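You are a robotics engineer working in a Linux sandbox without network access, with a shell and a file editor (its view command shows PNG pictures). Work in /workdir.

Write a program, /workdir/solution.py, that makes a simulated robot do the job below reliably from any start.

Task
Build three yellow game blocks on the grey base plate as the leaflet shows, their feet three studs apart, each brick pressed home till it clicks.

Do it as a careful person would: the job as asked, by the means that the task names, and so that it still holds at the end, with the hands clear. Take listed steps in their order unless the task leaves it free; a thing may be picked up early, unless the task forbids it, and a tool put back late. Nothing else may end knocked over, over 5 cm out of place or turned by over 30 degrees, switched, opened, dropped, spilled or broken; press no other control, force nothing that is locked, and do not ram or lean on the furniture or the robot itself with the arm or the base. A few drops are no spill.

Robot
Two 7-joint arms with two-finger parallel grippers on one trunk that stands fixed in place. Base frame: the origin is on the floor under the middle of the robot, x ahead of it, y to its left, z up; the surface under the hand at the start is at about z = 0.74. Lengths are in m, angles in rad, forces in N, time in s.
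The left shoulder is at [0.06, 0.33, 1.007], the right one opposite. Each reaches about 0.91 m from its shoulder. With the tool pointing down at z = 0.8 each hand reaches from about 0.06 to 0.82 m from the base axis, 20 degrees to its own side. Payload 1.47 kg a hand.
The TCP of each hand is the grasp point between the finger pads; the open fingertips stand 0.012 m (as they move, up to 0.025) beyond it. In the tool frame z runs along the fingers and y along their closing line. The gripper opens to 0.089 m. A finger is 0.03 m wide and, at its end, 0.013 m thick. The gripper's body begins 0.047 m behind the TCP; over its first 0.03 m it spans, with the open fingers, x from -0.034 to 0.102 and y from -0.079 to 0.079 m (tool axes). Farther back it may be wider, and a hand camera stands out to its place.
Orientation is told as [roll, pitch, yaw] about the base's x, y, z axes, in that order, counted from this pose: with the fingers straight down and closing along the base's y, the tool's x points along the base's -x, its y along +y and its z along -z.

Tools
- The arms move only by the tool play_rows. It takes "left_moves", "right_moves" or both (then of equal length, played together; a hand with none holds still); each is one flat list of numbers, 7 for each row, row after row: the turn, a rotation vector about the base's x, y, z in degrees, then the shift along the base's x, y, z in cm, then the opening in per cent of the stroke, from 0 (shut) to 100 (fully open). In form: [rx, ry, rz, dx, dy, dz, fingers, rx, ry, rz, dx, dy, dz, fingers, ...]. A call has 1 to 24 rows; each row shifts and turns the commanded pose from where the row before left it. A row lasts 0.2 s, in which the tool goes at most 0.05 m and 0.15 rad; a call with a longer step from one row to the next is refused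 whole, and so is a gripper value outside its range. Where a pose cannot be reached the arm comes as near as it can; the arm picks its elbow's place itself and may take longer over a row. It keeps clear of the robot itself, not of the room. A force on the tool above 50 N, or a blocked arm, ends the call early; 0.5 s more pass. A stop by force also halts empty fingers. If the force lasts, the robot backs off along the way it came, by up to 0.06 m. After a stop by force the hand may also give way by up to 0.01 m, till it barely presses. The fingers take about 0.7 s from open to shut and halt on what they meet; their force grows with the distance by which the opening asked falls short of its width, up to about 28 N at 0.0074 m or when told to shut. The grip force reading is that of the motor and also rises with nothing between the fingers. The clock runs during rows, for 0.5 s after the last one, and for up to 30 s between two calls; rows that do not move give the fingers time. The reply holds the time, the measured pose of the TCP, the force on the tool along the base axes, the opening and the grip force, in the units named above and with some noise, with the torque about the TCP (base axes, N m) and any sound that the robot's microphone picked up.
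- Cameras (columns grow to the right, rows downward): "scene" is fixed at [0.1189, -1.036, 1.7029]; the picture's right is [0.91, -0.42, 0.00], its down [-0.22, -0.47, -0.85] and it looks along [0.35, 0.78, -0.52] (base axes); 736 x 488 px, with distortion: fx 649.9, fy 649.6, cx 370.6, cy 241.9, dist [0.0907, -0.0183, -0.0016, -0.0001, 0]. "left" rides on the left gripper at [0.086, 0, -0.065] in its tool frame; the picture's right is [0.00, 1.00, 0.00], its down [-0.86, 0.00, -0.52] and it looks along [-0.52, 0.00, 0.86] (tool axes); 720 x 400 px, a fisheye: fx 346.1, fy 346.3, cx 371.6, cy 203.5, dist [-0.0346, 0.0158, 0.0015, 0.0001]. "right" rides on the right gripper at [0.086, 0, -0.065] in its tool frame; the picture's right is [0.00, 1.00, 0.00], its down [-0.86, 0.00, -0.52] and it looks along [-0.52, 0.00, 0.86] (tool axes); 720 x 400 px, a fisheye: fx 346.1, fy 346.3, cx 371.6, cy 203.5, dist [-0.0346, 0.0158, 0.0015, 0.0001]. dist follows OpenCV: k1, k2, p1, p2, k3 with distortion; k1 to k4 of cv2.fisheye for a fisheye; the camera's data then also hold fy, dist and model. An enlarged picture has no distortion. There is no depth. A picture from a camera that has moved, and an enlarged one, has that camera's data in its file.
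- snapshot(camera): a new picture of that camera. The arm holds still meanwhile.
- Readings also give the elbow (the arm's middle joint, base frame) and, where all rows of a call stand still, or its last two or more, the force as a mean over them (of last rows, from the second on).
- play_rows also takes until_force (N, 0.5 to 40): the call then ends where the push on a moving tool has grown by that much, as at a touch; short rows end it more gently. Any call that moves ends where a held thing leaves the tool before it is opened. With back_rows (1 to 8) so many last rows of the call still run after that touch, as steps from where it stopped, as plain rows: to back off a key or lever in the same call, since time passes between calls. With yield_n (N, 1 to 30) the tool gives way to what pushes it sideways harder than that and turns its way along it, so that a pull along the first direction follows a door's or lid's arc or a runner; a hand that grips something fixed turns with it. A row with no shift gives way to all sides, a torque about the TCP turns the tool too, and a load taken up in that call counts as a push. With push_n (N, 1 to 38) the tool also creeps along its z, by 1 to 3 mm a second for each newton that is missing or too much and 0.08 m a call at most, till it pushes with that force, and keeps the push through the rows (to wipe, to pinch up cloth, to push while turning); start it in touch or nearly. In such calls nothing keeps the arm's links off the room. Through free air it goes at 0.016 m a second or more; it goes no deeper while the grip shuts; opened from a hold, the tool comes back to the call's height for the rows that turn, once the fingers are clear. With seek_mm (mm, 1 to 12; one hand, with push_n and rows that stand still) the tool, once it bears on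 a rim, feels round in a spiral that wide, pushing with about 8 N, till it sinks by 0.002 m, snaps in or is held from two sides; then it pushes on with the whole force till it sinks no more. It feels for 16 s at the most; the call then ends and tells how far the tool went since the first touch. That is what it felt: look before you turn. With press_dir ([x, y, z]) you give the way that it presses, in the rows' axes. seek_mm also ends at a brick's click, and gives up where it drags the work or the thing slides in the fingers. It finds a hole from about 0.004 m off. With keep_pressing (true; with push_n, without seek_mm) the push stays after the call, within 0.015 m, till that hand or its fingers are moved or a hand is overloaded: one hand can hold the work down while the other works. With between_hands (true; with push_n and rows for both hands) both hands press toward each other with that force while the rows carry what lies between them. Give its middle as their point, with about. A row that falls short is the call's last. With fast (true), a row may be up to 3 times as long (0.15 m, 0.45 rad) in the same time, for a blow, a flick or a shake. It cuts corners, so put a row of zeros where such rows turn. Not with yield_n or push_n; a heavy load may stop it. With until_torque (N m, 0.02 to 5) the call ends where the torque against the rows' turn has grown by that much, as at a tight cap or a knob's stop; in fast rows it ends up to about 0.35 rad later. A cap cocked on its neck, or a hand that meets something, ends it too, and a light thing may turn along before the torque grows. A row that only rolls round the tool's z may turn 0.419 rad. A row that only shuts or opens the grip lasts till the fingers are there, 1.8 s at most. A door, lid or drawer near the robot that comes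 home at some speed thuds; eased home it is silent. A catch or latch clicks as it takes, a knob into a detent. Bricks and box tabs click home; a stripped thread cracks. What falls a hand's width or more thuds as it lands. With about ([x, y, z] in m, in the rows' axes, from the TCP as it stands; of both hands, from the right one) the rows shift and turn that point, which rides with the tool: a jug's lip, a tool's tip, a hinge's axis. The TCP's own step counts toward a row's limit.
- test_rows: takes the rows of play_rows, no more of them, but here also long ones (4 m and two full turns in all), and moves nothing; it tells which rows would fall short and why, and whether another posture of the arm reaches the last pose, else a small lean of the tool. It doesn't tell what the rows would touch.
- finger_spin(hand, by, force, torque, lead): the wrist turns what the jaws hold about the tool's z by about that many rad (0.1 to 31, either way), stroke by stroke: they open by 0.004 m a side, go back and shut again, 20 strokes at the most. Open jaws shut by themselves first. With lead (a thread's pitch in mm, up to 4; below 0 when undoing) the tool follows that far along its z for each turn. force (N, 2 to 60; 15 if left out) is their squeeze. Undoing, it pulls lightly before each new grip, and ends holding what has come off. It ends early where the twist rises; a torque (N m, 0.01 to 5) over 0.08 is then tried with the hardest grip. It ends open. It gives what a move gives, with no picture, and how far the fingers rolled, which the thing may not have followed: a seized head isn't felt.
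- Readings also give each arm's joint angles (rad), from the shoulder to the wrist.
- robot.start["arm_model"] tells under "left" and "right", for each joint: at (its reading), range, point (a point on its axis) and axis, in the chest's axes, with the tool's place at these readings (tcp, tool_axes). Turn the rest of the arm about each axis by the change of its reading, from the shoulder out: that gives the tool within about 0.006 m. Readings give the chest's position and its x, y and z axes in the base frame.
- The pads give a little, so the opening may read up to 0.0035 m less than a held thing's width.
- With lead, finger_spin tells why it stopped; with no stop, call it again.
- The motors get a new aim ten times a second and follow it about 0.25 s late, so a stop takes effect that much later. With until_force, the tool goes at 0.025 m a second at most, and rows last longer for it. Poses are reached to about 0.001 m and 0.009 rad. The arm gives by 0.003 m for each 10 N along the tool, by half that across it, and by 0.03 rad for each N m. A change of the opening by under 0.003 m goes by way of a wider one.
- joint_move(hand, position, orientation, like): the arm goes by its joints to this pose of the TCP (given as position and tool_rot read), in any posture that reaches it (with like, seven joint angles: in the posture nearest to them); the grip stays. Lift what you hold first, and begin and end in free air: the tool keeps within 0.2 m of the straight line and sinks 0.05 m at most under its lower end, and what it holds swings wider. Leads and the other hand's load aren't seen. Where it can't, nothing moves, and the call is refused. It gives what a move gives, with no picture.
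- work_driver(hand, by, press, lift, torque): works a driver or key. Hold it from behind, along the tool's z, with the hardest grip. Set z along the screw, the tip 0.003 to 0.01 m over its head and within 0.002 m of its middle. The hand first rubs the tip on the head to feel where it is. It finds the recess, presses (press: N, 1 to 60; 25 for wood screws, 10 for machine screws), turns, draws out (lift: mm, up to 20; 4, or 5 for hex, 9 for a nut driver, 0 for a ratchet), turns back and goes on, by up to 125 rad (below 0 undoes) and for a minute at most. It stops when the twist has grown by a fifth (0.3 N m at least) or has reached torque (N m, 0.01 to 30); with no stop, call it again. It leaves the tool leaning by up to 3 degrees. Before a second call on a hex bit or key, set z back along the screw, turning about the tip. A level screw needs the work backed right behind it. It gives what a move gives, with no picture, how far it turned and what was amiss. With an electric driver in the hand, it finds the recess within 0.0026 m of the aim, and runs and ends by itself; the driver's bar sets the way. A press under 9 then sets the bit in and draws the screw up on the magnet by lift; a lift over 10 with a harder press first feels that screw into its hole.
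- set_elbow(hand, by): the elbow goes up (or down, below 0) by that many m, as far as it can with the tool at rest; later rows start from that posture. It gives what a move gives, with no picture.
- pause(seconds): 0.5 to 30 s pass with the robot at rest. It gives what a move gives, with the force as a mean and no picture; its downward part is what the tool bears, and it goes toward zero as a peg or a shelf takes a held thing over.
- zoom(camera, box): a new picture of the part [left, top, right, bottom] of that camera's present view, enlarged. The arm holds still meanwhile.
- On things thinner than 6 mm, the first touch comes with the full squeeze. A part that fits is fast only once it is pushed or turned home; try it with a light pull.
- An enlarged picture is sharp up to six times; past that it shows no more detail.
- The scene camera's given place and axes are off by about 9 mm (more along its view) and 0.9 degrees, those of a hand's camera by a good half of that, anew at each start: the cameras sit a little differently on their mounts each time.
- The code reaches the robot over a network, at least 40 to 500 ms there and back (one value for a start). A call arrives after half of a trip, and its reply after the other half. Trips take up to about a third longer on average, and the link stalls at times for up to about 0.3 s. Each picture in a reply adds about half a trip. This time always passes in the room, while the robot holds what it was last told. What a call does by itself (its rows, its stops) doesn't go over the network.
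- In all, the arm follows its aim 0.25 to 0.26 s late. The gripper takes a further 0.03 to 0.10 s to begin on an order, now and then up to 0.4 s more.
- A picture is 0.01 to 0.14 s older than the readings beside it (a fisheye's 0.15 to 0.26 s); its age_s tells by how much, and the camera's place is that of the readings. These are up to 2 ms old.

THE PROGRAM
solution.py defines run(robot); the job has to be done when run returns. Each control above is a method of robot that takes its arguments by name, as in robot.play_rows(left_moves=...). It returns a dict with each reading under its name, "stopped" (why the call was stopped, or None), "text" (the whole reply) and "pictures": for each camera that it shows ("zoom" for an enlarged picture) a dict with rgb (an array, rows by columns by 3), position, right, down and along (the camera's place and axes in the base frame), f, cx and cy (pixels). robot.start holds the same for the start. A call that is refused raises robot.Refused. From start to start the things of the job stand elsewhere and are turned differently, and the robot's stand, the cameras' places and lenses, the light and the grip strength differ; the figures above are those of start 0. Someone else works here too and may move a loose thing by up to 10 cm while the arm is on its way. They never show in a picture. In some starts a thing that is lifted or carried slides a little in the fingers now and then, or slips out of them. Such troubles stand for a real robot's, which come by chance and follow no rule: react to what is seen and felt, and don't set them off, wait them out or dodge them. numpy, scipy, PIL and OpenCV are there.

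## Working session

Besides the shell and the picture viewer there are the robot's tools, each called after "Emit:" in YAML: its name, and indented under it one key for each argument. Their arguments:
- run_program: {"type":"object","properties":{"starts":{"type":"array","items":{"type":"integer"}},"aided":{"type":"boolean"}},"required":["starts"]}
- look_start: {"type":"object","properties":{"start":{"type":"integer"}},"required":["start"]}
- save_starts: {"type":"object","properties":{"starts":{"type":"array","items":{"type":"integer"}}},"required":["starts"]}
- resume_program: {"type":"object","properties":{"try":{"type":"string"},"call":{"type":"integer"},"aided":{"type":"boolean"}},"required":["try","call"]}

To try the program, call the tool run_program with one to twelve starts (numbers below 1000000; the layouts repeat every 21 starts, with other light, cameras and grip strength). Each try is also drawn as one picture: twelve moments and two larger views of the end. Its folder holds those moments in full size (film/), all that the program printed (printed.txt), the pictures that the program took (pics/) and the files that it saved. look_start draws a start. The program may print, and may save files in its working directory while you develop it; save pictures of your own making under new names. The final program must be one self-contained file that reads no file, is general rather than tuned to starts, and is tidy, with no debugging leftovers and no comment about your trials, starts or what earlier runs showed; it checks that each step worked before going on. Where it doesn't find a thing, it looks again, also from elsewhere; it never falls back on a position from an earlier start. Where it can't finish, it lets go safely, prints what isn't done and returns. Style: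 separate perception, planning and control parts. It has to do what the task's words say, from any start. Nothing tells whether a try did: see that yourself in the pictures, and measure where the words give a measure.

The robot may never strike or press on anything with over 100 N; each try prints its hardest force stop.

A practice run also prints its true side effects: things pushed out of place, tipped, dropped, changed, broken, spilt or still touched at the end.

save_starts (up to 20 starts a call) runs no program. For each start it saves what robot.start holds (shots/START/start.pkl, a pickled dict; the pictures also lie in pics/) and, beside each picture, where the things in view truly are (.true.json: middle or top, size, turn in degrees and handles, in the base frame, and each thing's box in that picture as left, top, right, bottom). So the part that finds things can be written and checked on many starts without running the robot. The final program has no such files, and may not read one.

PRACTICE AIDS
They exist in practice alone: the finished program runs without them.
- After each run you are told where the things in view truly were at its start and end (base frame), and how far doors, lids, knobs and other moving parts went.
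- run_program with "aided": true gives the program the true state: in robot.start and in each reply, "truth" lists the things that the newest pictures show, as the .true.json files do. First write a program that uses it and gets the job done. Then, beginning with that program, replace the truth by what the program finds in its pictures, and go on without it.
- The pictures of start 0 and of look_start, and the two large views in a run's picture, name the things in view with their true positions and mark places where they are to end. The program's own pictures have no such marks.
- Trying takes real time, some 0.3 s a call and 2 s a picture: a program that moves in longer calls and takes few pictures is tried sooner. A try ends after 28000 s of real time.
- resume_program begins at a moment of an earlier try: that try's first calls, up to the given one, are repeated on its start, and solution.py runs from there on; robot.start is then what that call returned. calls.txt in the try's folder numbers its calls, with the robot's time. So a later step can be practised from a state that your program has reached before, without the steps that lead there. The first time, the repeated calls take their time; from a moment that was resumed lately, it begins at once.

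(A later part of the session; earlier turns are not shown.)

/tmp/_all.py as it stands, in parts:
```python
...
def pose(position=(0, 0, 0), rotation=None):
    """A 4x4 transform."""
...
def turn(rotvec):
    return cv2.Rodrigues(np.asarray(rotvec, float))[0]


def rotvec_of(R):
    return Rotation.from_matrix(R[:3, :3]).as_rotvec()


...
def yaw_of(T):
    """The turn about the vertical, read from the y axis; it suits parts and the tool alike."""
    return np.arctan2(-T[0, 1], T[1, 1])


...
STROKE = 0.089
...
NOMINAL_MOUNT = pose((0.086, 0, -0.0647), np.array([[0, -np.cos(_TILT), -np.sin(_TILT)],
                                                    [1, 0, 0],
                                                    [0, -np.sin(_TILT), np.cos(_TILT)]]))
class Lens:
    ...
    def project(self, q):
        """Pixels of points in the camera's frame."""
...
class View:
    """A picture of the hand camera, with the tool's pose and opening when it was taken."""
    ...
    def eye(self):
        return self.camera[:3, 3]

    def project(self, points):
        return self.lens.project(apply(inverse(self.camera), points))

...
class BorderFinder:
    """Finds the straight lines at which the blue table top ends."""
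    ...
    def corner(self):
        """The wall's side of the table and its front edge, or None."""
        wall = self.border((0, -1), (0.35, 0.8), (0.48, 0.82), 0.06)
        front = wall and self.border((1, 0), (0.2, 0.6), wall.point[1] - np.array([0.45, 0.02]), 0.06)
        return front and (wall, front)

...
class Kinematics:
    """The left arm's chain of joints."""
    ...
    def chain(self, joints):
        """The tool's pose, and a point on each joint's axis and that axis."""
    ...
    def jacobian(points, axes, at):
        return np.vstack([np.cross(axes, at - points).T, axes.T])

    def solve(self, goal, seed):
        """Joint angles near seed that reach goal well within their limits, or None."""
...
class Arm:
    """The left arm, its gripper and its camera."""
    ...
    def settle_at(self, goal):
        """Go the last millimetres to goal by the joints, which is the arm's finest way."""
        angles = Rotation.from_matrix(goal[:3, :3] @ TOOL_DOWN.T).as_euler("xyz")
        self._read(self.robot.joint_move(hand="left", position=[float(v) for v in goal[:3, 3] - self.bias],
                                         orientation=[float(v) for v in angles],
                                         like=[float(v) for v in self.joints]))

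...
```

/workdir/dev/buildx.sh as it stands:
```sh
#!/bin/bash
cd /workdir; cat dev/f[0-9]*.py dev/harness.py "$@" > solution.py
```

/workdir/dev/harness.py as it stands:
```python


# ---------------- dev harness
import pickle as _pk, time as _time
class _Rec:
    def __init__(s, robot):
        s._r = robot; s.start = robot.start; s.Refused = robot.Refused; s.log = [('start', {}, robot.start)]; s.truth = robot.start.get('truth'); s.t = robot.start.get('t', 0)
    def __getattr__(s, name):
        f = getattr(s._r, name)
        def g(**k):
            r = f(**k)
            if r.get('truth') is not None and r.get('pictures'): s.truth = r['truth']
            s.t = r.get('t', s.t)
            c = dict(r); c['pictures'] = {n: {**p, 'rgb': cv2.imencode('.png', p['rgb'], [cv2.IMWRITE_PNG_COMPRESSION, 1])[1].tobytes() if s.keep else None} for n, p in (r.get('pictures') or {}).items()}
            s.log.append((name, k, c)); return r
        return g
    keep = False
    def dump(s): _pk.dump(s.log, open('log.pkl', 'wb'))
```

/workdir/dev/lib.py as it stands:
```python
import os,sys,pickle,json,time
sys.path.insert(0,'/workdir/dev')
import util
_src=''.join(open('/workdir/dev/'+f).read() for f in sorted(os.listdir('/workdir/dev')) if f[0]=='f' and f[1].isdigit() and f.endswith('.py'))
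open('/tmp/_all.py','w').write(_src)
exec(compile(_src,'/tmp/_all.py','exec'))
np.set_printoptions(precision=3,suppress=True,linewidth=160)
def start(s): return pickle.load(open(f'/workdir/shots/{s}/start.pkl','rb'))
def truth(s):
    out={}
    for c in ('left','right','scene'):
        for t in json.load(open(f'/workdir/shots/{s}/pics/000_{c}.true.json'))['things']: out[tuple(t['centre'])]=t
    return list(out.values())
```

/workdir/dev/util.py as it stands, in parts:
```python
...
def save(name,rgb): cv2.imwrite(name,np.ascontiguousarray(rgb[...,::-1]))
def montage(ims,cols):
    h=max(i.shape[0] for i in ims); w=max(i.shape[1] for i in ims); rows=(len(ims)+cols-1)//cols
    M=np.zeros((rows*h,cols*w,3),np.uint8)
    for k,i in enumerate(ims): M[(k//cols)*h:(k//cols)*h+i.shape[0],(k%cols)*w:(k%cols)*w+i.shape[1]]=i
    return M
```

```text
truly, at the start (base frame, m): grey base plate middle [0.639, 0.223, 0.742], turned 90.0 degrees; yellow two-by-four brick middle [0.549, 0.084, 0.746], turned -14.0 degrees; yellow two-by-four brick middle [0.862, 0.165, 0.746], turned 129.0 degrees; yellow two-by-four brick middle [0.77, 0.314, 0.746], turned 130.0 degrees; yellow two-by-four brick middle [0.81, 0.121, 0.746], turned 62.0 degrees; yellow two-by-four brick middle [0.769, 0.261, 0.746], turned 9.0 degrees; yellow two-by-four brick middle [0.57, 0.203, 0.746], turned -130.0 degrees; yellow two-by-four brick middle [0.608, 0.38, 0.746], turned -169.0 degrees; yellow two-by-four brick middle [0.866, 0.324, 0.746], turned -6.0 degrees; yellow two-by-four brick middle [0.721, 0.167, 0.746], turned 7.0 degrees; yellow two-by-four brick middle [0.716, 0.392, 0.746], turned -114.0 degrees; yellow two-by-four brick middle [0.563, 0.385, 0.746], turned 96.0 degrees;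 yellow two-by-four brick middle [0.57, 0.147, 0.746], turned 163.0 degrees; yellow two-by-four brick middle [0.825, 0.415, 0.746], turned -147.0 degrees; yellow two-by-four brick middle [0.561, 0.317, 0.746], turned 44.0 degrees; yellow two-by-four brick middle [0.691, 0.342, 0.746], turned 96.0 degrees
truly, at the end (base frame, m): grey base plate middle [0.639, 0.223, 0.742], turned 90.0 degrees; yellow two-by-four brick middle [0.549, 0.084, 0.746], turned -14.0 degrees; yellow two-by-four brick middle [0.862, 0.165, 0.746], turned 129.0 degrees; yellow two-by-four brick middle [0.77, 0.314, 0.746], turned 130.0 degrees; yellow two-by-four brick middle [0.81, 0.121, 0.746], turned 62.0 degrees; yellow two-by-four brick middle [0.769, 0.261, 0.746], turned 9.0 degrees; yellow two-by-four brick middle [0.57, 0.203, 0.746], turned -130.0 degrees; yellow two-by-four brick middle [0.608, 0.38, 0.746], turned -169.0 degrees; yellow two-by-four brick middle [0.866, 0.324, 0.746], turned -6.0 degrees; yellow two-by-four brick middle [0.721, 0.167, 0.746], turned 7.0 degrees; yellow two-by-four brick middle [0.716, 0.392, 0.746], turned -114.0 degrees; yellow two-by-four brick middle [0.563, 0.385, 0.746], turned 96.0 degrees; yellow two-by-four brick middle [0.57, 0.147, 0.746], turned 163.0 degrees; yellow two-by-four brick middle [0.825, 0.415, 0.746], turned -147.0 degrees; yellow two-by-four brick middle [0.561, 0.317, 0.746], turned 44.0 degrees; yellow two-by-four brick middle [0.691, 0.342, 0.746], turned 96.0 degrees
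10.7 [-0.22 -0.32  0.45  2.57  0.12  0.52  0.14] [-0.22 -0.32  0.45  2.58  0.12  0.52  0.15] [-1.5 -0.9  1.  -1.9 -2.1  2.9]
13.7 [-0.3   0.17  0.48  2.09 -0.25  0.57  0.35] [-0.3   0.17  0.48  2.09 -0.25  0.57  0.35] [ 0.3  0.9  0.6  0.9  1.9 -5.2]
16.7 [-0.17  0.64  0.42  1.41 -0.39  0.81  0.35] [-0.17  0.64  0.41  1.41 -0.4   0.81  0.36] [ 0.1 -1.1 -1.9  3.8 -2.1  5. ]
Room(wall=Border(point=array([0.65 , 0.462]), inward=array([-0.00599996, -0.999982  ])), front=Border(point=array([0.496, 0.227]), inward=array([1., 0.])), leaflet=Border(point=array([0.936, 0.242]), inward=array([-0.99920011,  0.03998933])), board=Border(point=array([ 0.716, -0.002]), inward=array([0., 1.])))
Traceback (most recent call last):
  File "solution.py", line 911, in run
    T=plan.viewpoint(c,np.radians(yaw),np.radians(lean),arm.joints,0.19); go(T)
                                                                          ~~^^^
  File "solution.py", line 904, in go
    arm.follow(plan.route(arm.tool,arm.joints,T,STROKE),opening); print(robot.t,np.round(arm.joints,2),np.round(kin.solve(T,arm.joints),2),np.round(arm.step_between(arm.tool,T)*1000,1))
    ~~~~~~~~~~^^^^^^^^^^^^^^^^^^^^^^^^^^^^^^^^^^^^^^^^^^^^^^^^^^
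  File "solution.py", line 845, in follow
    raise Setback(self.stopped)
<run_path>.Setback: stopped in row 13 (left hand): the arm was blocked (forearm on something outside); the commanded pose is now the measured one

start 2: the program crashed; ended at 3 s after 1 calls; force stops 0; side effects: none; picture: runs/018_start2/film.png
truly, at the start (base frame, m): grey base plate middle [0.653, 0.266, 0.742], turned -68.0 degrees; yellow two-by-four brick middle [0.484, 0.436, 0.746], turned -121.0 degrees; yellow two-by-four brick middle [0.585, 0.153, 0.746], turned 177.0 degrees; yellow two-by-four brick middle [0.673, 0.462, 0.746], turned 153.0 degrees; yellow two-by-four brick middle [0.564, 0.199, 0.746], turned -127.0 degrees; yellow two-by-four brick middle [0.541, 0.277, 0.746], turned 38.0 degrees; yellow two-by-four brick middle [0.507, 0.2, 0.746], turned 104.0 degrees; yellow two-by-four brick middle [0.711, 0.105, 0.746], turned 75.0 degrees; yellow two-by-four brick middle [0.789, 0.126, 0.746], turned 135.0 degrees; yellow two-by-four brick middle [0.732, 0.387, 0.746], turned -34.0 degrees; yellow two-by-four brick middle [0.762, 0.253, 0.746], turned -23.0 degrees; yellow two-by-four brick middle [0.63, 0.422, 0.746], turned 99.0 degrees; yellow two-by-four brick middle [0.776, 0.448, 0.746], turned -102.0 degrees; yellow two-by-four brick middle [0.565, 0.458, 0.746], turned -27.0 degrees; yellow two-by-four brick middle [0.581, 0.389, 0.746], turned -116.0 degrees; yellow two-by-four brick middle [0.52, 0.149, 0.746], turned 176.0 degrees
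truly, at the end (base frame, m): grey base plate middle [0.653, 0.266, 0.742], turned -68.0 degrees; yellow two-by-four brick middle [0.484, 0.436, 0.746], turned -121.0 degrees; yellow two-by-four brick middle [0.585, 0.153, 0.746], turned 177.0 degrees; yellow two-by-four brick middle [0.673, 0.462, 0.746], turned 153.0 degrees; yellow two-by-four brick middle [0.564, 0.199, 0.746], turned -127.0 degrees; yellow two-by-four brick middle [0.541, 0.277, 0.746], turned 38.0 degrees; yellow two-by-four brick middle [0.507, 0.2, 0.746], turned 104.0 degrees; yellow two-by-four brick middle [0.711, 0.105, 0.746], turned 75.0 degrees; yellow two-by-four brick middle [0.789, 0.126, 0.746], turned 135.0 degrees; yellow two-by-four brick middle [0.732, 0.387, 0.746], turned -34.0 degrees; yellow two-by-four brick middle [0.762, 0.253, 0.746], turned -23.0 degrees; yellow two-by-four brick middle [0.63, 0.422, 0.746], turned 99.0 degrees; yellow two-by-four brick middle [0.776, 0.448, 0.746], turned -102.0 degrees; yellow two-by-four brick middle [0.565, 0.458, 0.746], turned -27.0 degrees; yellow two-by-four brick middle [0.581, 0.389, 0.746], turned -116.0 degrees; yellow two-by-four brick middle [0.52, 0.149, 0.746], turned 176.0 degrees
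Traceback (most recent call last):
  File "solution.py", line 907, in run
    go(T); views.append(arm.look())
    ~~^^^
  File "solution.py", line 904, in go
    arm.follow(plan.route(arm.tool,arm.joints,T,STROKE),opening); print(robot.t,np.round(arm.joints,2),np.round(kin.solve(T,arm.joints),2),np.round(arm.step_between(arm.tool,T)*1000,1))
    ~~~~~~~~~~^^^^^^^^^^^^^^^^^^^^^^^^^^^^^^^^^^^^^^^^^^^^^^^^^^
  File "solution.py", line 830, in follow
    steps = np.array([self.step_between(A, B) for A, B in zip(poses, poses[1:])])
                                                                     ~~~~~^^^^
TypeError: 'NoneType' object is not subscriptable

start 9: the program crashed; ended at 3 s after 1 calls; force stops 0; side effects: none; picture: runs/018_start9/film.png
truly, at the start (base frame, m): grey base plate middle [0.536, 0.328, 0.742], turned 62.0 degrees; yellow two-by-four brick middle [0.529, 0.445, 0.746], turned 24.0 degrees; yellow two-by-four brick middle [0.669, 0.23, 0.746], turned -161.0 degrees; yellow two-by-four brick middle [0.717, 0.365, 0.746], turned 52.0 degrees; yellow two-by-four brick middle [0.561, 0.511, 0.746], turned 98.0 degrees; yellow two-by-four brick middle [0.641, 0.388, 0.746], turned -144.0 degrees; yellow two-by-four brick middle [0.615, 0.189, 0.746], turned -17.0 degrees; yellow two-by-four brick middle [0.733, 0.263, 0.746], turned -43.0 degrees; yellow two-by-four brick middle [0.694, 0.176, 0.746], turned 38.0 degrees; yellow two-by-four brick middle [0.808, 0.248, 0.746], turned -121.0 degrees; yellow two-by-four brick middle [0.763, 0.345, 0.746], turned -56.0 degrees; yellow two-by-four brick middle [0.656, 0.32, 0.746], turned 57.0 degrees; yellow two-by-four brick middle [0.709, 0.421, 0.746], turned 63.0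 degrees; yellow two-by-four brick middle [0.626, 0.467, 0.746], turned 56.0 degrees; yellow two-by-four brick middle [0.487, 0.529, 0.746], turned 129.0 degrees; yellow two-by-four brick middle [0.811, 0.164, 0.746], turned 162.0 degrees
truly, at the end (base frame, m): grey base plate middle [0.536, 0.328, 0.742], turned 62.0 degrees; yellow two-by-four brick middle [0.529, 0.445, 0.746], turned 24.0 degrees; yellow two-by-four brick middle [0.669, 0.23, 0.746], turned -161.0 degrees; yellow two-by-four brick middle [0.717, 0.365, 0.746], turned 52.0 degrees; yellow two-by-four brick middle [0.561, 0.511, 0.746], turned 98.0 degrees; yellow two-by-four brick middle [0.641, 0.388, 0.746], turned -144.0 degrees; yellow two-by-four brick middle [0.615, 0.189, 0.746], turned -17.0 degrees; yellow two-by-four brick middle [0.733, 0.263, 0.746], turned -43.0 degrees; yellow two-by-four brick middle [0.694, 0.176, 0.746], turned 38.0 degrees; yellow two-by-four brick middle [0.808, 0.248, 0.746], turned -121.0 degrees; yellow two-by-four brick middle [0.763, 0.345, 0.746], turned -56.0 degrees; yellow two-by-four brick middle [0.656, 0.32, 0.746], turned 57.0 degrees; yellow two-by-four brick middle [0.709, 0.421, 0.746], turned 63.0 degrees; yellow two-by-four brick middle [0.626, 0.467, 0.746], turned 56.0 degrees; yellow two-by-four brick middle [0.487, 0.529, 0.746], turned 129.0 degrees; yellow two-by-four brick middle [0.811, 0.164, 0.746], turned 162.0 degrees
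Traceback (most recent call last):
  File "solution.py", line 907, in run
    go(T); views.append(arm.look())
    ~~^^^
  File "solution.py", line 904, in go
    arm.follow(plan.route(arm.tool,arm.joints,T,STROKE),opening); print(robot.t,np.round(arm.joints,2),np.round(kin.solve(T,arm.joints),2),np.round(arm.step_between(arm.tool,T)*1000,1))
    ~~~~~~~~~~^^^^^^^^^^^^^^^^^^^^^^^^^^^^^^^^^^^^^^^^^^^^^^^^^^
  File "solution.py", line 830, in follow
    steps = np.array([self.step_between(A, B) for A, B in zip(poses, poses[1:])])
                                                                     ~~~~~^^^^
TypeError: 'NoneType' object is not subscriptable

start 15: the program crashed; ended at 4 s after 1 calls; force stops 0; side effects: none; picture: runs/018_start15/film.png
truly, at the start (base frame, m): grey base plate middle [0.527, 0.375, 0.742], turned -99.0 degrees; yellow two-by-four brick middle [0.678, 0.451, 0.746], turned -95.0 degrees; yellow two-by-four brick middle [0.611, 0.435, 0.746], turned 122.0 degrees; yellow two-by-four brick middle [0.54, 0.524, 0.746], turned -55.0 degrees; yellow two-by-four brick middle [0.69, 0.362, 0.746], turned -47.0 degrees; yellow two-by-four brick middle [0.656, 0.562, 0.746], turned 34.0 degrees; yellow two-by-four brick middle [0.624, 0.287, 0.746], turned -169.0 degrees; yellow two-by-four brick middle [0.501, 0.19, 0.746], turned -101.0 degrees; yellow two-by-four brick middle [0.456, 0.459, 0.746], turned 120.0 degrees; yellow two-by-four brick middle [0.614, 0.347, 0.746], turned -90.0 degrees; yellow two-by-four brick middle [0.753, 0.517, 0.746], turned -95.0 degrees; yellow two-by-four brick middle [0.544, 0.199, 0.746], turned -82.0 degrees; yellow two-by-four brick middle [0.538, 0.248, 0.746], turned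 97.0 degrees; yellow two-by-four brick middle [0.678, 0.256, 0.746], turned 23.0 degrees; yellow two-by-four brick middle [0.566, 0.575, 0.746], turned 80.0 degrees; yellow two-by-four brick middle [0.455, 0.262, 0.746], turned 111.0 degrees
truly, at the end (base frame, m): grey base plate middle [0.527, 0.375, 0.742], turned -99.0 degrees; yellow two-by-four brick middle [0.678, 0.451, 0.746], turned -95.0 degrees; yellow two-by-four brick middle [0.611, 0.435, 0.746], turned 122.0 degrees; yellow two-by-four brick middle [0.54, 0.524, 0.746], turned -55.0 degrees; yellow two-by-four brick middle [0.69, 0.362, 0.746], turned -47.0 degrees; yellow two-by-four brick middle [0.656, 0.562, 0.746], turned 34.0 degrees; yellow two-by-four brick middle [0.624, 0.287, 0.746], turned -169.0 degrees; yellow two-by-four brick middle [0.501, 0.19, 0.746], turned -101.0 degrees; yellow two-by-four brick middle [0.456, 0.459, 0.746], turned 120.0 degrees; yellow two-by-four brick middle [0.614, 0.347, 0.746], turned -90.0 degrees; yellow two-by-four brick middle [0.753, 0.517, 0.746], turned -95.0 degrees; yellow two-by-four brick middle [0.544, 0.199, 0.746], turned -82.0 degrees; yellow two-by-four brick middle [0.538, 0.248, 0.746], turned 97.0 degrees; yellow two-by-four brick middle [0.678, 0.256, 0.746], turned 23.0 degrees; yellow two-by-four brick middle [0.566, 0.575, 0.746], turned 80.0 degrees; yellow two-by-four brick middle [0.455, 0.262, 0.746], turned 111.0 degrees
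Traceback (most recent call last):
  File "solution.py", line 907, in run
    go(T); views.append(arm.look())
    ~~^^^
  File "solution.py", line 904, in go
    arm.follow(plan.route(arm.tool,arm.joints,T,STROKE),opening); print(robot.t,np.round(arm.joints,2),np.round(kin.solve(T,arm.joints),2),np.round(arm.step_between(arm.tool,T)*1000,1))
    ~~~~~~~~~~^^^^^^^^^^^^^^^^^^^^^^^^^^^^^^^^^^^^^^^^^^^^^^^^^^
  File "solution.py", line 830, in follow
    steps = np.array([self.step_between(A, B) for A, B in zip(poses, poses[1:])])
                                                                     ~~~~~^^^^
TypeError: 'NoneType' object is not subscriptable

start 18: the program crashed; ended at 3 s after 1 calls; force stops 0; side effects: none; picture: runs/018_start18/film.png
truly, at the start (base frame, m): grey base plate middle [0.561, 0.208, 0.742], turned -120.0 degrees; yellow two-by-four brick middle [0.65, 0.238, 0.746], turned -77.0 degrees; yellow two-by-four brick middle [0.574, 0.06, 0.746], turned -67.0 degrees; yellow two-by-four brick middle [0.713, 0.396, 0.746], turned 73.0 degrees; yellow two-by-four brick middle [0.483, 0.323, 0.746], turned 124.0 degrees; yellow two-by-four brick middle [0.7, 0.31, 0.746], turned -155.0 degrees; yellow two-by-four brick middle [0.456, 0.186, 0.746], turned 132.0 degrees; yellow two-by-four brick middle [0.651, 0.36, 0.746], turned -104.0 degrees; yellow two-by-four brick middle [0.548, 0.384, 0.746], turned 130.0 degrees; yellow two-by-four brick middle [0.746, 0.152, 0.746], turned 55.0 degrees; yellow two-by-four brick middle [0.673, 0.18, 0.746], turned 15.0 degrees; yellow two-by-four brick middle [0.469, 0.418, 0.746], turned -135.0 degrees; yellow two-by-four brick middle [0.724, 0.074, 0.746], turned -94.0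 degrees; yellow two-by-four brick middle [0.555, 0.332, 0.746], turned 54.0 degrees; yellow two-by-four brick middle [0.51, 0.056, 0.746], turned -56.0 degrees; yellow two-by-four brick middle [0.696, 0.243, 0.746], turned -162.0 degrees
truly, at the end (base frame, m): grey base plate middle [0.561, 0.208, 0.742], turned -120.0 degrees; yellow two-by-four brick middle [0.65, 0.238, 0.746], turned -77.0 degrees; yellow two-by-four brick middle [0.574, 0.06, 0.746], turned -67.0 degrees; yellow two-by-four brick middle [0.713, 0.396, 0.746], turned 73.0 degrees; yellow two-by-four brick middle [0.483, 0.323, 0.746], turned 124.0 degrees; yellow two-by-four brick middle [0.7, 0.31, 0.746], turned -155.0 degrees; yellow two-by-four brick middle [0.456, 0.186, 0.746], turned 132.0 degrees; yellow two-by-four brick middle [0.651, 0.36, 0.746], turned -104.0 degrees; yellow two-by-four brick middle [0.548, 0.384, 0.746], turned 130.0 degrees; yellow two-by-four brick middle [0.746, 0.152, 0.746], turned 55.0 degrees; yellow two-by-four brick middle [0.673, 0.18, 0.746], turned 15.0 degrees; yellow two-by-four brick middle [0.469, 0.418, 0.746], turned -135.0 degrees; yellow two-by-four brick middle [0.724, 0.074, 0.746], turned -94.0 degrees; yellow two-by-four brick middle [0.555, 0.332, 0.746], turned 54.0 degrees; yellow two-by-four brick middle [0.51, 0.056, 0.746], turned -56.0 degrees; yellow two-by-four brick middle [0.696, 0.243, 0.746], turned -162.0 degrees
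Traceback (most recent call last):
  File "solution.py", line 907, in run
    go(T); views.append(arm.look())
    ~~^^^
  File "solution.py", line 904, in go
    arm.follow(plan.route(arm.tool,arm.joints,T,STROKE),opening); print(robot.t,np.round(arm.joints,2),np.round(kin.solve(T,arm.joints),2),np.round(arm.step_between(arm.tool,T)*1000,1))
    ~~~~~~~~~~^^^^^^^^^^^^^^^^^^^^^^^^^^^^^^^^^^^^^^^^^^^^^^^^^^
  File "solution.py", line 830, in follow
    steps = np.array([self.step_between(A, B) for A, B in zip(poses, poses[1:])])
                                                                     ~~~~~^^^^
TypeError: 'NoneType' object is not subscriptable
```

```bash
cd /workdir && cat runs/018_start17/calls.txt | cut -c1-200; cat > /tmp/a.py <<'E'
from lib import *
log=pickle.load(open('/workdir/runs/018_start17/log.pkl','rb'))
kin=Kinematics(log[0][2])
print(kin.limits)
for n,k,r in log:
    if 'left_joint angles' in r:
        q=np.array(r['left_joint angles']); T,p,a=kin.chain(q)
        print(n,q,'elbow',r['left_elbow'],'pts',p[3],p[4],p[5],'tcp',T[:3,3], np.degrees(yaw_of(T)))
print(log[-1][2]['text'])
E
cd dev && PYTHONPATH=. python /tmp/a.py
```

```text
1 3.6 s play_rows
2 9.4 s play_rows
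3 10.7 s play_rows
4 11.1 s snapshot
5 13.7 s play_rows
6 14.2 s snapshot
7 16.7 s play_rows
8 17.1 s snapshot
9 22.2 s play_rowsTraceback (most recent call last):
  File "/tmp/a.py", line 1, in <module>
    from lib import *
  File "/workdir/dev/lib.py", line 3, in <module>
    import util
  File "/workdir/dev/util.py", line 1, in <module>
    import numpy as np, cv2, json, pickle
ModuleNotFoundError: No module named 'cv2'
```

View /workdir/runs/018_start17/film.png

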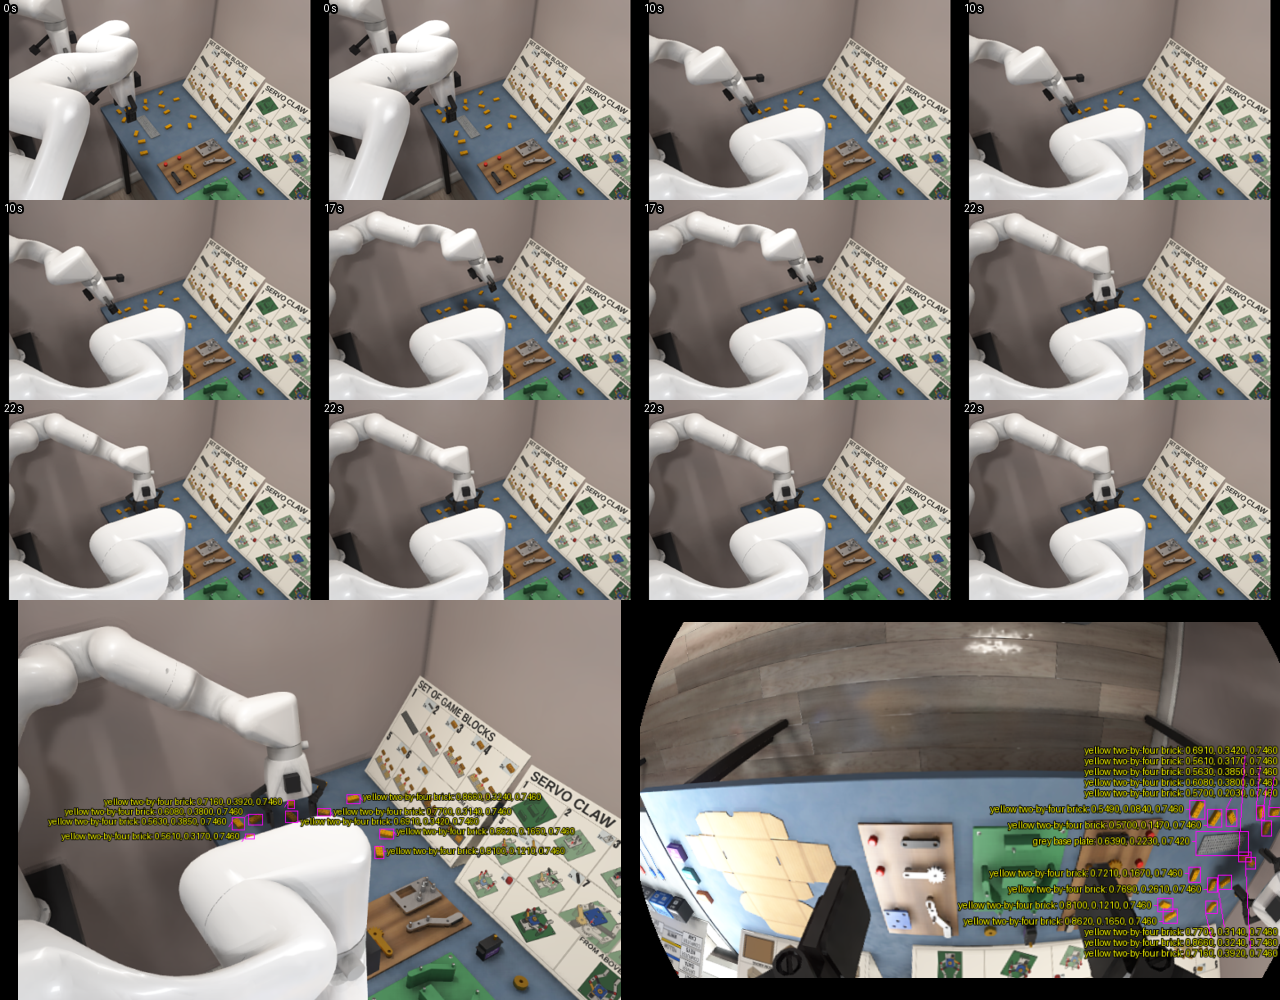

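```bash
cd /workdir/dev; which -a python python3; echo $PYTHONPATH; python3 -c "import cv2; print(cv2.__version__)"; python -c "import cv2; print(cv2.__version__)"; cp /tmp/a.py _a.py; python _a.py
```

```text
/bin/python
/bin/python3
4.12.0
4.12.0
[[-3.054  3.054]
 [-2.025  2.059]
 [-3.054  3.054]
 [-0.052  3.159]
 [-3.054  3.054]
 [-1.658  3.107]
 [-3.054  3.054]]
start [-1.026 -0.695  0.597  2.185  0.368  1.56   2.592] elbow [0.0076, 0.1826, 1.2601] pts [0.005 0.183 1.26 ] [0.312 0.338 1.329] [0.312 0.338 1.329] tcp [0.377 0.378 1.082] -0.03481002014796405
play_rows [-1.026 -0.696  0.597  2.185  0.368  1.56   2.592] elbow [0.0076, 0.1826, 1.2601] pts [0.005 0.183 1.26 ] [0.312 0.338 1.329] [0.312 0.338 1.329] tcp [0.377 0.378 1.082] -0.03477269772375022
play_rows [-0.223 -0.318  0.457  2.573  0.11   0.52   0.155] elbow [0.0176, 0.2967, 1.2989] pts [0.019 0.297 1.3  ] [0.326 0.254 1.136] [0.326 0.254 1.136] tcp [0.481 0.243 0.929] -179.74898841380255
play_rows [-0.22  -0.318  0.452  2.574  0.115  0.518  0.143] elbow [0.0176, 0.2967, 1.2989] pts [0.019 0.297 1.3  ] [0.326 0.255 1.135] [0.326 0.255 1.135] tcp [0.481 0.244 0.929] 179.89282297018966
play_rows [-0.297  0.171  0.476  2.087 -0.248  0.567  0.353] elbow [0.1586, 0.3356, 1.2902] pts [0.158 0.335 1.288] [0.469 0.269 1.137] [0.469 0.269 1.137] tcp [0.621 0.243 0.93 ] -179.63369749756146
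play_rows [-0.173  0.641  0.415  1.412 -0.393  0.813  0.347] elbow [0.2763, 0.3454, 1.213] pts [0.274 0.346 1.213] [0.609 0.271 1.139] [0.609 0.271 1.139] tcp [0.76  0.245 0.932] 179.80498019821158
play_rows [-0.19   0.599  0.316  1.639  0.089  0.969  1.368] elbow [0.2662, 0.3498, 1.2204] pts [0.266 0.353 1.221] [0.583 0.304 1.079] [0.583 0.304 1.079] tcp [0.645 0.242 0.836] -103.06286588704104
t: 22.2
left_position: [0.6454, 0.2418, 0.837]
left_tool_rot: [0.0, -0.251, -1.798]
left_contact_force: [0.2, -0.1, 1.5]
left_ft_torque: [0.04, 0.06, -0.03]
left_width: 0.0887
left_gripper_force: 0.0
left_joint angles: [-0.19, 0.599, 0.316, 1.639, 0.089, 0.969, 1.368]
left_elbow: [0.2662, 0.3498, 1.2204]
right_position: [0.4006, -0.3285, 1.0508]
right_tool_rot: [0.0, 0.0, 0.002]
right_contact_force: [-1.1, 0.7, 0.3]
right_ft_torque: [-0.05, 0.01, 0.0]
right_width: 0.089
right_gripper_force: 0.2
right_joint angles: [0.246, -0.483, -0.19, 2.248, -0.089, 1.37, -3.047]
right_elbow: [-0.0261, -0.3613, 1.2909]
left joints allow a turn about the tool's z of: [5.061, -1.92]
the left forearm leant on something, up to 50 N
chest position: [-0.0, -0.0005, 1.0069]
chest axes: [[1.0, 0.0001, -0.0001], [-0.0001, 1.0, 0.0006], [0.0001, -0.0006, 1.0]]
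hardest press of base, trunk or arm so far: 44 N
stops so far: 1
stopped in row 13 (left hand): the arm was blocked (forearm on something outside); the commanded pose is now the measured one
```

```bash
cd /workdir/dev; ls ../runs/018_start17/film ../runs/018_start17/pics; cat > _a.py <<'E'
from lib import *
log=pickle.load(open('/workdir/runs/018_start17/log.pkl','rb'))
print(log[0][2]['arm_model']['left'])
print({k:v for k,v in log[0][2]['pictures']['scene'].items() if k!='rgb'})
print(log[0][2].keys())
E
python _a.py
```

```text
../runs/018_start17/film:
00_0s.png
01_0s.png
02_10s.png
03_10s.png
04_10s.png
05_17s.png
06_17s.png
07_22s.png
08_22s.png
09_22s.png
10_22s.png
11_22s.png

../runs/018_start17/pics:
000_left.json
000_left.png
000_right.json
000_right.png
000_scene.json
000_scene.png
005_left.json
005_left.png
007_left.json
007_left.png
010_left.json
010_left.png
{'at': [-1.02678, -0.69534, 0.59708, 2.18568, 0.36844, 1.56085, 2.59234], 'range': [[-3.05433, 3.05433], [-2.02458, 2.05949], [-3.05433, 3.05433], [-0.05236, 3.15905], [-3.05433, 3.05433], [-1.65806, 3.10669], [-3.05433, 3.05433]], 'point': [[0.06, 0.33, 0.0], [0.06, 0.33, 0.0], [-0.0372, 0.1694, 0.225], [0.0054, 0.1826, 0.2528], [0.3126, 0.3381, 0.3216], [0.3126, 0.3381, 0.3216], [0.3774, 0.3778, 0.2246]], 'axis': [[0.0, 0.0, -1.0], [-0.8556, 0.5176, 0.0], [0.3316, 0.5482, -0.7678], [-0.4842, 0.7974, 0.3601], [-0.8527, -0.5224, 0.0101], [-0.5224, 0.8527, 0.0001], [0.0001, 0.0, 1.0]], 'slides': [False, False, False, False, False, False, False], 'tcp': [0.3774, 0.3778, 0.0748], 'tool_axes': [[-1.0, -0.0003, 0.0001], [-0.0003, 1.0, 0.0], [-0.0001, 0.0, -1.0]]}
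{'position': array([ 0.237, -0.605,  1.616]), 'right': array([ 0.854, -0.52 ,  0.   ]), 'down': array([-0.327, -0.536, -0.779]), 'along': array([ 0.405,  0.665, -0.627]), 'f': 649.9, 'cx': 370.6, 'cy': 241.9, 'fy': 649.6, 'dist': array([ 0.091, -0.018, -0.002, -0.   ,  0.   ]), 'model': 'radial', 'age_s': 0.12}
dict_keys(['stopped', 'text', 't', 'left_position', 'left_tool_rot', 'left_contact_force', 'left_ft_torque', 'left_width', 'left_gripper_force', 'left_joint angles', 'left_elbow', 'right_position', 'right_tool_rot', 'right_contact_force', 'right_ft_torque', 'right_width', 'right_gripper_force', 'right_joint angles', 'right_elbow', 'chest position', 'chest axes', 'truth', 'pictures', 'arm_model'])
```

```bash
cd /workdir/dev; cat > _a.py <<'E'
from lib import *
log=pickle.load(open('/workdir/runs/018_start17/log.pkl','rb'))
kin=Kinematics(log[0][2]); pic=log[0][2]['pictures']['scene']
ims=[]
for f,i in (('05_17s',7),('11_22s',9)):
    im=cv2.imread(f'/workdir/runs/018_start17/film/{f}.png')[...,::-1].copy(); print(im.shape)
    s=im.shape[1]/736
    q=np.array(log[i][2]['left_joint angles']); T,p,a=kin.chain(q)
    im=cv2.resize(im,(1472,976)); 
    uv=util.project(pic,np.vstack([p,T[:3,3]]))*2
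    for k in range(len(uv)-1): cv2.line(im,tuple(uv[k].astype(int)),tuple(uv[k+1].astype(int)),(255,0,0),1)
    for k in range(7):
        e=util.project(pic,np.array([p[k],p[k]+0.1*a[k]]))*2
        cv2.arrowedLine(im,tuple(e[0].astype(int)),tuple(e[1].astype(int)),(0,0,255),1); cv2.putText(im,str(k+1),tuple(e[1].astype(int)),0,0.6,(0,0,255),2)
    ims.append(im[:600,:1000])
util.save('/tmp/o.png',util.montage(ims,1))
E
python _a.py
```

```text
(400, 640, 3)
(400, 640, 3)
```

View /tmp/o.png

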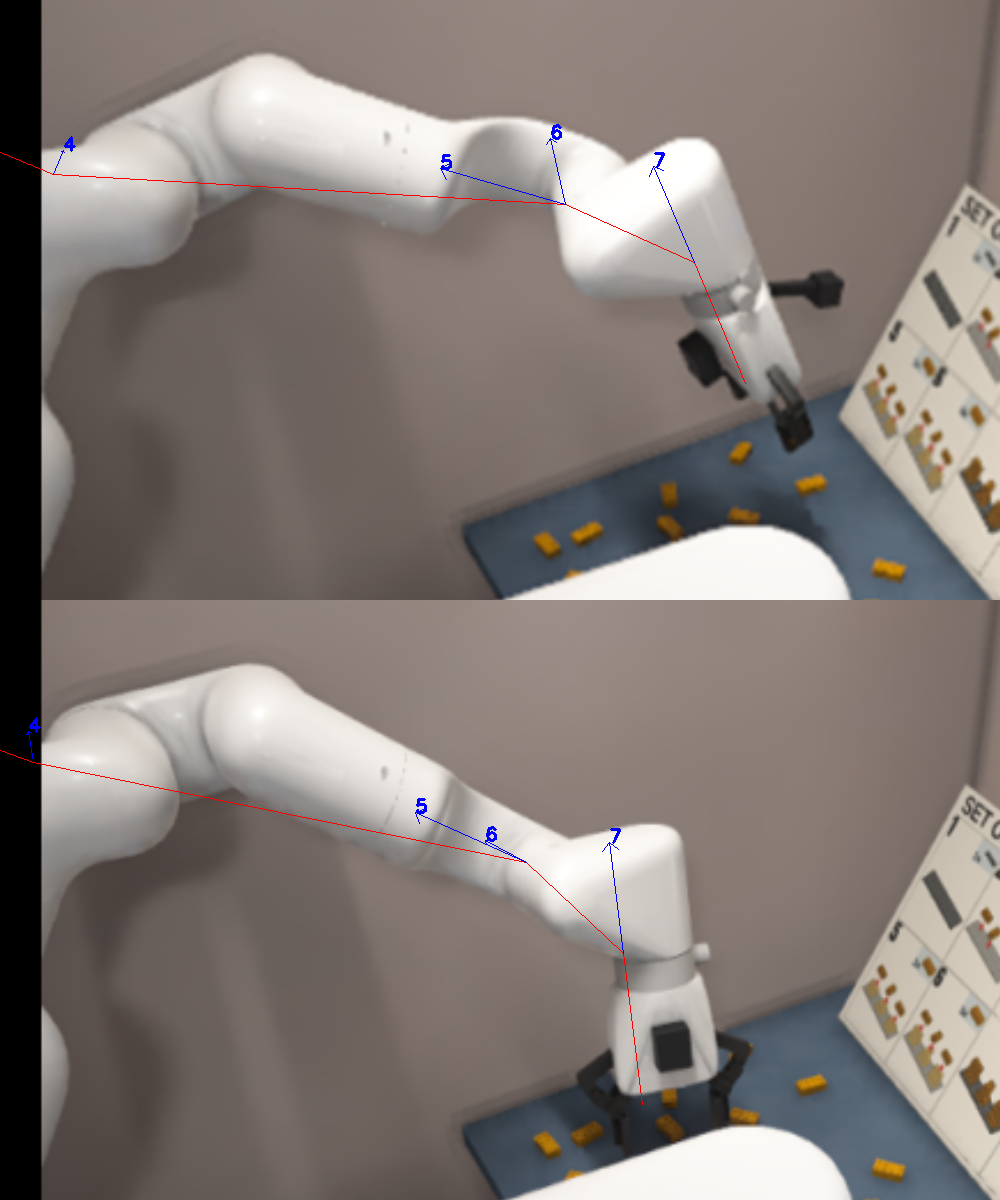

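```bash
cd /workdir/dev; cat > _a.py <<'E'
from lib import *
import glob
def sim(kin,q,rows,W=np.ones(7)):
    q=q.copy(); T=kin.chain(q)[0]
    for row in rows:
        for s in range(2):
            T=pose(T[:3,3]+row[3:6]/200, turn(np.radians(row[:3])/2)@T[:3,:3])
            for _ in range(3):
                t,p,a=kin.chain(q); e=np.concatenate([T[:3,3]-t[:3,3],rotvec_of(T[:3,:3]@t[:3,:3].T)])
                J=kin.jacobian(p,a,t[:3,3])*W; q+=W*(J.T@np.linalg.solve(J@J.T+1e-5*np.eye(6),e))
    return q
for f in ['018_start17','018_start12','018_start16','005_start7','006_start8','016_start0']:
    try: log=pickle.load(open(f'/workdir/runs/{f}/log.pkl','rb'))
    except Exception as e: print(f,e); continue
    kin=Kinematics(log[0][2]); q=np.array(log[0][2]['left_joint angles']); c=0
    for n,k,r in log[1:]:
        if 'left_joint angles' not in r: continue
        q1=np.array(r['left_joint angles'])
        if n=='play_rows' and k.get('left_moves') and not r['stopped'] and np.abs(q1-q).max()>0.3 and c<7:
            rows=np.array(k['left_moves']).reshape(-1,7); qs=sim(kin,q,rows); c+=1
            print(f,len(rows),'d',np.round(q1-q,2),'err',np.round(q1-qs,2),'elbow y %.3f pred %.3f'%(kin.chain(q1)[1][3][1],kin.chain(qs)[1][3][1]))
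        q=q1
E
python _a.py
```

```text
018_start17 24 d [ 0.8   0.38 -0.14  0.39 -0.26 -1.04 -2.44] err [ 0.01  0.01 -0.01 -0.   -0.02 -0.    0.02] elbow y 0.297 pred 0.296
018_start17 7 d [-0.08  0.49  0.02 -0.49 -0.36  0.05  0.21] err [ 0.02 -0.   -0.02  0.    0.   -0.    0.  ] elbow y 0.335 pred 0.336
018_start17 7 d [ 0.12  0.47 -0.06 -0.68 -0.15  0.25 -0.01] err [-0.01  0.    0.01 -0.   -0.01  0.01 -0.  ] elbow y 0.346 pred 0.344
018_start12 24 d [ 0.84  0.51 -0.34  0.14 -0.35 -0.97 -2.43] err [ 0.    0.01 -0.01 -0.   -0.   -0.    0.  ] elbow y 0.335 pred 0.334
018_start16 24 d [ 0.85  0.52 -0.27  0.24 -0.32 -1.08 -2.39] err [-0.01  0.01  0.   -0.    0.    0.   -0.01] elbow y 0.338 pred 0.339Traceback (most recent call last):
  File "/workdir/dev/_a.py", line 15, in <module>
    kin=Kinematics(log[0][2]); q=np.array(log[0][2]['left_joint angles']); c=0
  File "/tmp/_all.py", line 569, in __init__
    model = start["arm_model"]["left"]
            ~~~~~^^^^^^^^^^^^^
KeyError: 'arm_model'
```

```bash
cd /workdir/dev; cat > x_arm.py <<'E'
def run(robot):
    robot=_Rec(robot)
    try:
        arm=Arm(robot); kin=Kinematics(robot.start)
        shift=np.array([0.68,-0.45,1.0])-robot.start["right_position"]; n=1+int(np.linalg.norm(shift)/0.04)
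        robot.play_rows(right_moves=[0,0,0,*(float(v) for v in 100*shift/n),100]*n)
        cam=robot.start['pictures']['scene']['position']
        az=-np.arctan2(cam[1]-0.33,cam[0]-0.06)
        for q in ([0.5,-0.2,0,1.3,0,1.5,1.5],[1.0,-0.35,0,1.2,0,1.55,1.5],[az,-0.6,0,0.95,0,1.55,1.5],[az,-0.5,0,0.6,0,1.1,1.5],[0.25,0.0,0,1.3,0,1.3,1.5]):
            T=kin.chain(np.array(q))[0]; arm.joints=np.array(q); t0=robot.t
            try: arm.settle_at(T)
            except robot.Refused as e: print('refused',e); continue
            print(robot.t-t0,np.round(arm.joints-q,3),arm.stopped)
            robot.snapshot(camera='scene')
    finally: robot.dump()
E
./buildx.sh dev/x_arm.py
```

```text
(no output)
```

Emit:
run_program:
  starts: [0]
  aided: true

```text
start 0: the program ran to its end; ended at 14 s after 11 calls; force stops 0; side effects: none; picture: runs/019_start0/film.png
truly, at the start (base frame, m): grey base plate middle [0.559, 0.072, 0.742], turned 171.0 degrees; yellow two-by-four brick middle [0.612, 0.19, 0.746], turned 73.0 degrees; yellow two-by-four brick middle [0.814, 0.152, 0.746], turned 146.0 degrees; yellow two-by-four brick middle [0.792, 0.364, 0.746], turned -117.0 degrees; yellow two-by-four brick middle [0.537, 0.373, 0.746], turned 94.0 degrees; yellow two-by-four brick middle [0.686, 0.065, 0.746], turned 114.0 degrees; yellow two-by-four brick middle [0.662, 0.328, 0.746], turned 142.0 degrees; yellow two-by-four brick middle [0.731, 0.405, 0.746], turned -18.0 degrees; yellow two-by-four brick middle [0.557, 0.262, 0.746], turned -76.0 degrees; yellow two-by-four brick middle [0.539, 0.322, 0.746], turned -122.0 degrees; yellow two-by-four brick middle [0.683, 0.388, 0.746], turned 101.0 degrees; yellow two-by-four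 brick middle [0.621, 0.406, 0.746], turned -164.0 degrees; yellow two-by-four brick middle [0.722, 0.342, 0.746], turned 164.0 degrees; yellow two-by-four brick middle [0.51, 0.228, 0.746], turned 168.0 degrees; yellow two-by-four brick middle [0.677, 0.203, 0.746], turned -46.0 degrees; yellow two-by-four brick middle [0.479, 0.284, 0.746], turned -68.0 degrees
truly, at the end (base frame, m): grey base plate middle [0.559, 0.072, 0.742], turned 171.0 degrees; yellow two-by-four brick middle [0.612, 0.19, 0.746], turned 73.0 degrees; yellow two-by-four brick middle [0.814, 0.152, 0.746], turned 146.0 degrees; yellow two-by-four brick middle [0.792, 0.364, 0.746], turned -117.0 degrees; yellow two-by-four brick middle [0.537, 0.373, 0.746], turned 94.0 degrees; yellow two-by-four brick middle [0.686, 0.065, 0.746], turned 114.0 degrees; yellow two-by-four brick middle [0.662, 0.328, 0.746], turned 142.0 degrees; yellow two-by-four brick middle [0.731, 0.405, 0.746], turned -18.0 degrees; yellow two-by-four brick middle [0.557, 0.262, 0.746], turned -76.0 degrees; yellow two-by-four brick middle [0.539, 0.322, 0.746], turned -122.0 degrees; yellow two-by-four brick middle [0.683, 0.388, 0.746], turned 101.0 degrees; yellow two-by-four brick middle [0.621, 0.406, 0.746], turned -164.0 degrees; yellow two-by-four brick middle [0.722, 0.342, 0.746], turned 164.0 degrees; yellow two-by-four brick middle [0.51, 0.228, 0.746], turned 168.0 degrees; yellow two-by-four brick middle [0.677, 0.203, 0.746], turned -46.0 degrees; yellow two-by-four brick middle [0.479, 0.284, 0.746], turned -68.0 degrees
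2.6999999999999997 [-0.041  0.003  0.031 -0.003  0.012  0.003 -0.009] None
1.5 [-0.054 -0.001  0.03  -0.001  0.028  0.002 -0.013] None
2.1000000000000005 [-0.409  0.199  0.044  0.136  0.024 -0.007 -0.009] stopped (left hand): the arm was blocked (forearm on something outside); the commanded pose is now the measured one
1.1999999999999993 [-0.39   0.099  0.045  0.398  0.058  0.384 -0.025] stopped (left hand): the arm was blocked (forearm on something outside); the commanded pose is now the measured one
2.8000000000000007 [ 0.225  0.002 -0.223 -0.005  0.002  0.006  0.001] None
```

```bash
cd /workdir/dev; cat > _a.py <<'E'
from lib import *
import glob
log=pickle.load(open('/workdir/runs/019_start0/log.pkl','rb'))
kin=Kinematics(log[0][2]); pic=log[0][2]['pictures']['scene']
v=View(log[0][2]['pictures']['left'],NOMINAL_MOUNT,STROKE); print(BorderFinder([v],0.74).corner())
files=sorted(glob.glob('/workdir/runs/019_start0/pics/*scene.png'))[1:]
qs=[np.array(r['left_joint angles']) for n,k,r in log if n=='joint_move']
for n,k,r in log:
    if n=='joint_move': print([l for l in r['text'].split('\n') if 'lean' in l or 'hardest' in l])
ims=[]
for f,q in zip(files,qs):
    im=cv2.imread(f)[...,::-1].copy(); T,p,a=kin.chain(q); print(q,'elbow',p[3],a[3],'wrist',p[5],a[5])
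    im=cv2.resize(im,None,fx=2,fy=2)
    uv=util.project(pic,np.vstack([p,T[:3,3]]))*2
    for k in range(len(uv)-1): cv2.line(im,tuple(uv[k].astype(int)),tuple(uv[k+1].astype(int)),(255,0,0),1)
    for k in (3,5):
        for s in np.arange(-0.14,0.141,0.02):
            e=util.project(pic,p[k]+s*a[k])*2; cv2.circle(im,tuple(e.astype(int)),3 if abs(abs(s)-0.1)<1e-3 else 1,(0,0,255) if s>0 else (0,160,0),-1)
    ims.append(im[:600,:740])
util.save('/tmp/o.png',util.montage([ims[i] for i in (0,1,2,4)],2))
E
python _a.py
```

```text
(Border(point=array([0.65 , 0.464]), inward=array([-0.012, -1.   ])), Border(point=array([0.436, 0.229]), inward=array([1., 0.])))
[]
[]
['the left forearm leant on something, up to 66 N']
['the left forearm leant on something, up to 38 N']
['the left forearm leant on something, up to 10 N']
[ 0.459 -0.197  0.031  1.297  0.012  1.503  1.491] elbow [0.054 0.331 1.305] [0.47  0.883 0.006] wrist [0.292 0.203 1.529] [ 0.475  0.88  -0.005]
[ 0.946 -0.351  0.03   1.199  0.028  1.552  1.487] elbow [0.029 0.371 1.3  ] [0.827 0.562 0.01 ] wrist [0.142 0.199 1.585] [ 0.837  0.546 -0.011]
[ 1.119 -0.401  0.044  1.086  0.024  1.543  1.491] elbow [0.029 0.389 1.297] [0.916 0.4   0.017] wrist [0.087 0.243 1.611] [0.924 0.383 0.002]
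[ 1.138 -0.401  0.045  0.998  0.058  1.484  1.475] elbow [0.03  0.389 1.297] [0.924 0.381 0.018] wrist [0.074 0.268 1.624] [ 0.941  0.337 -0.015]
[ 0.475  0.002 -0.223  1.295  0.002  1.306  1.501] elbow [0.111 0.317 1.3  ] [0.249 0.968 0.   ] wrist [0.41  0.24  1.467] [ 0.25   0.968 -0.001]
```

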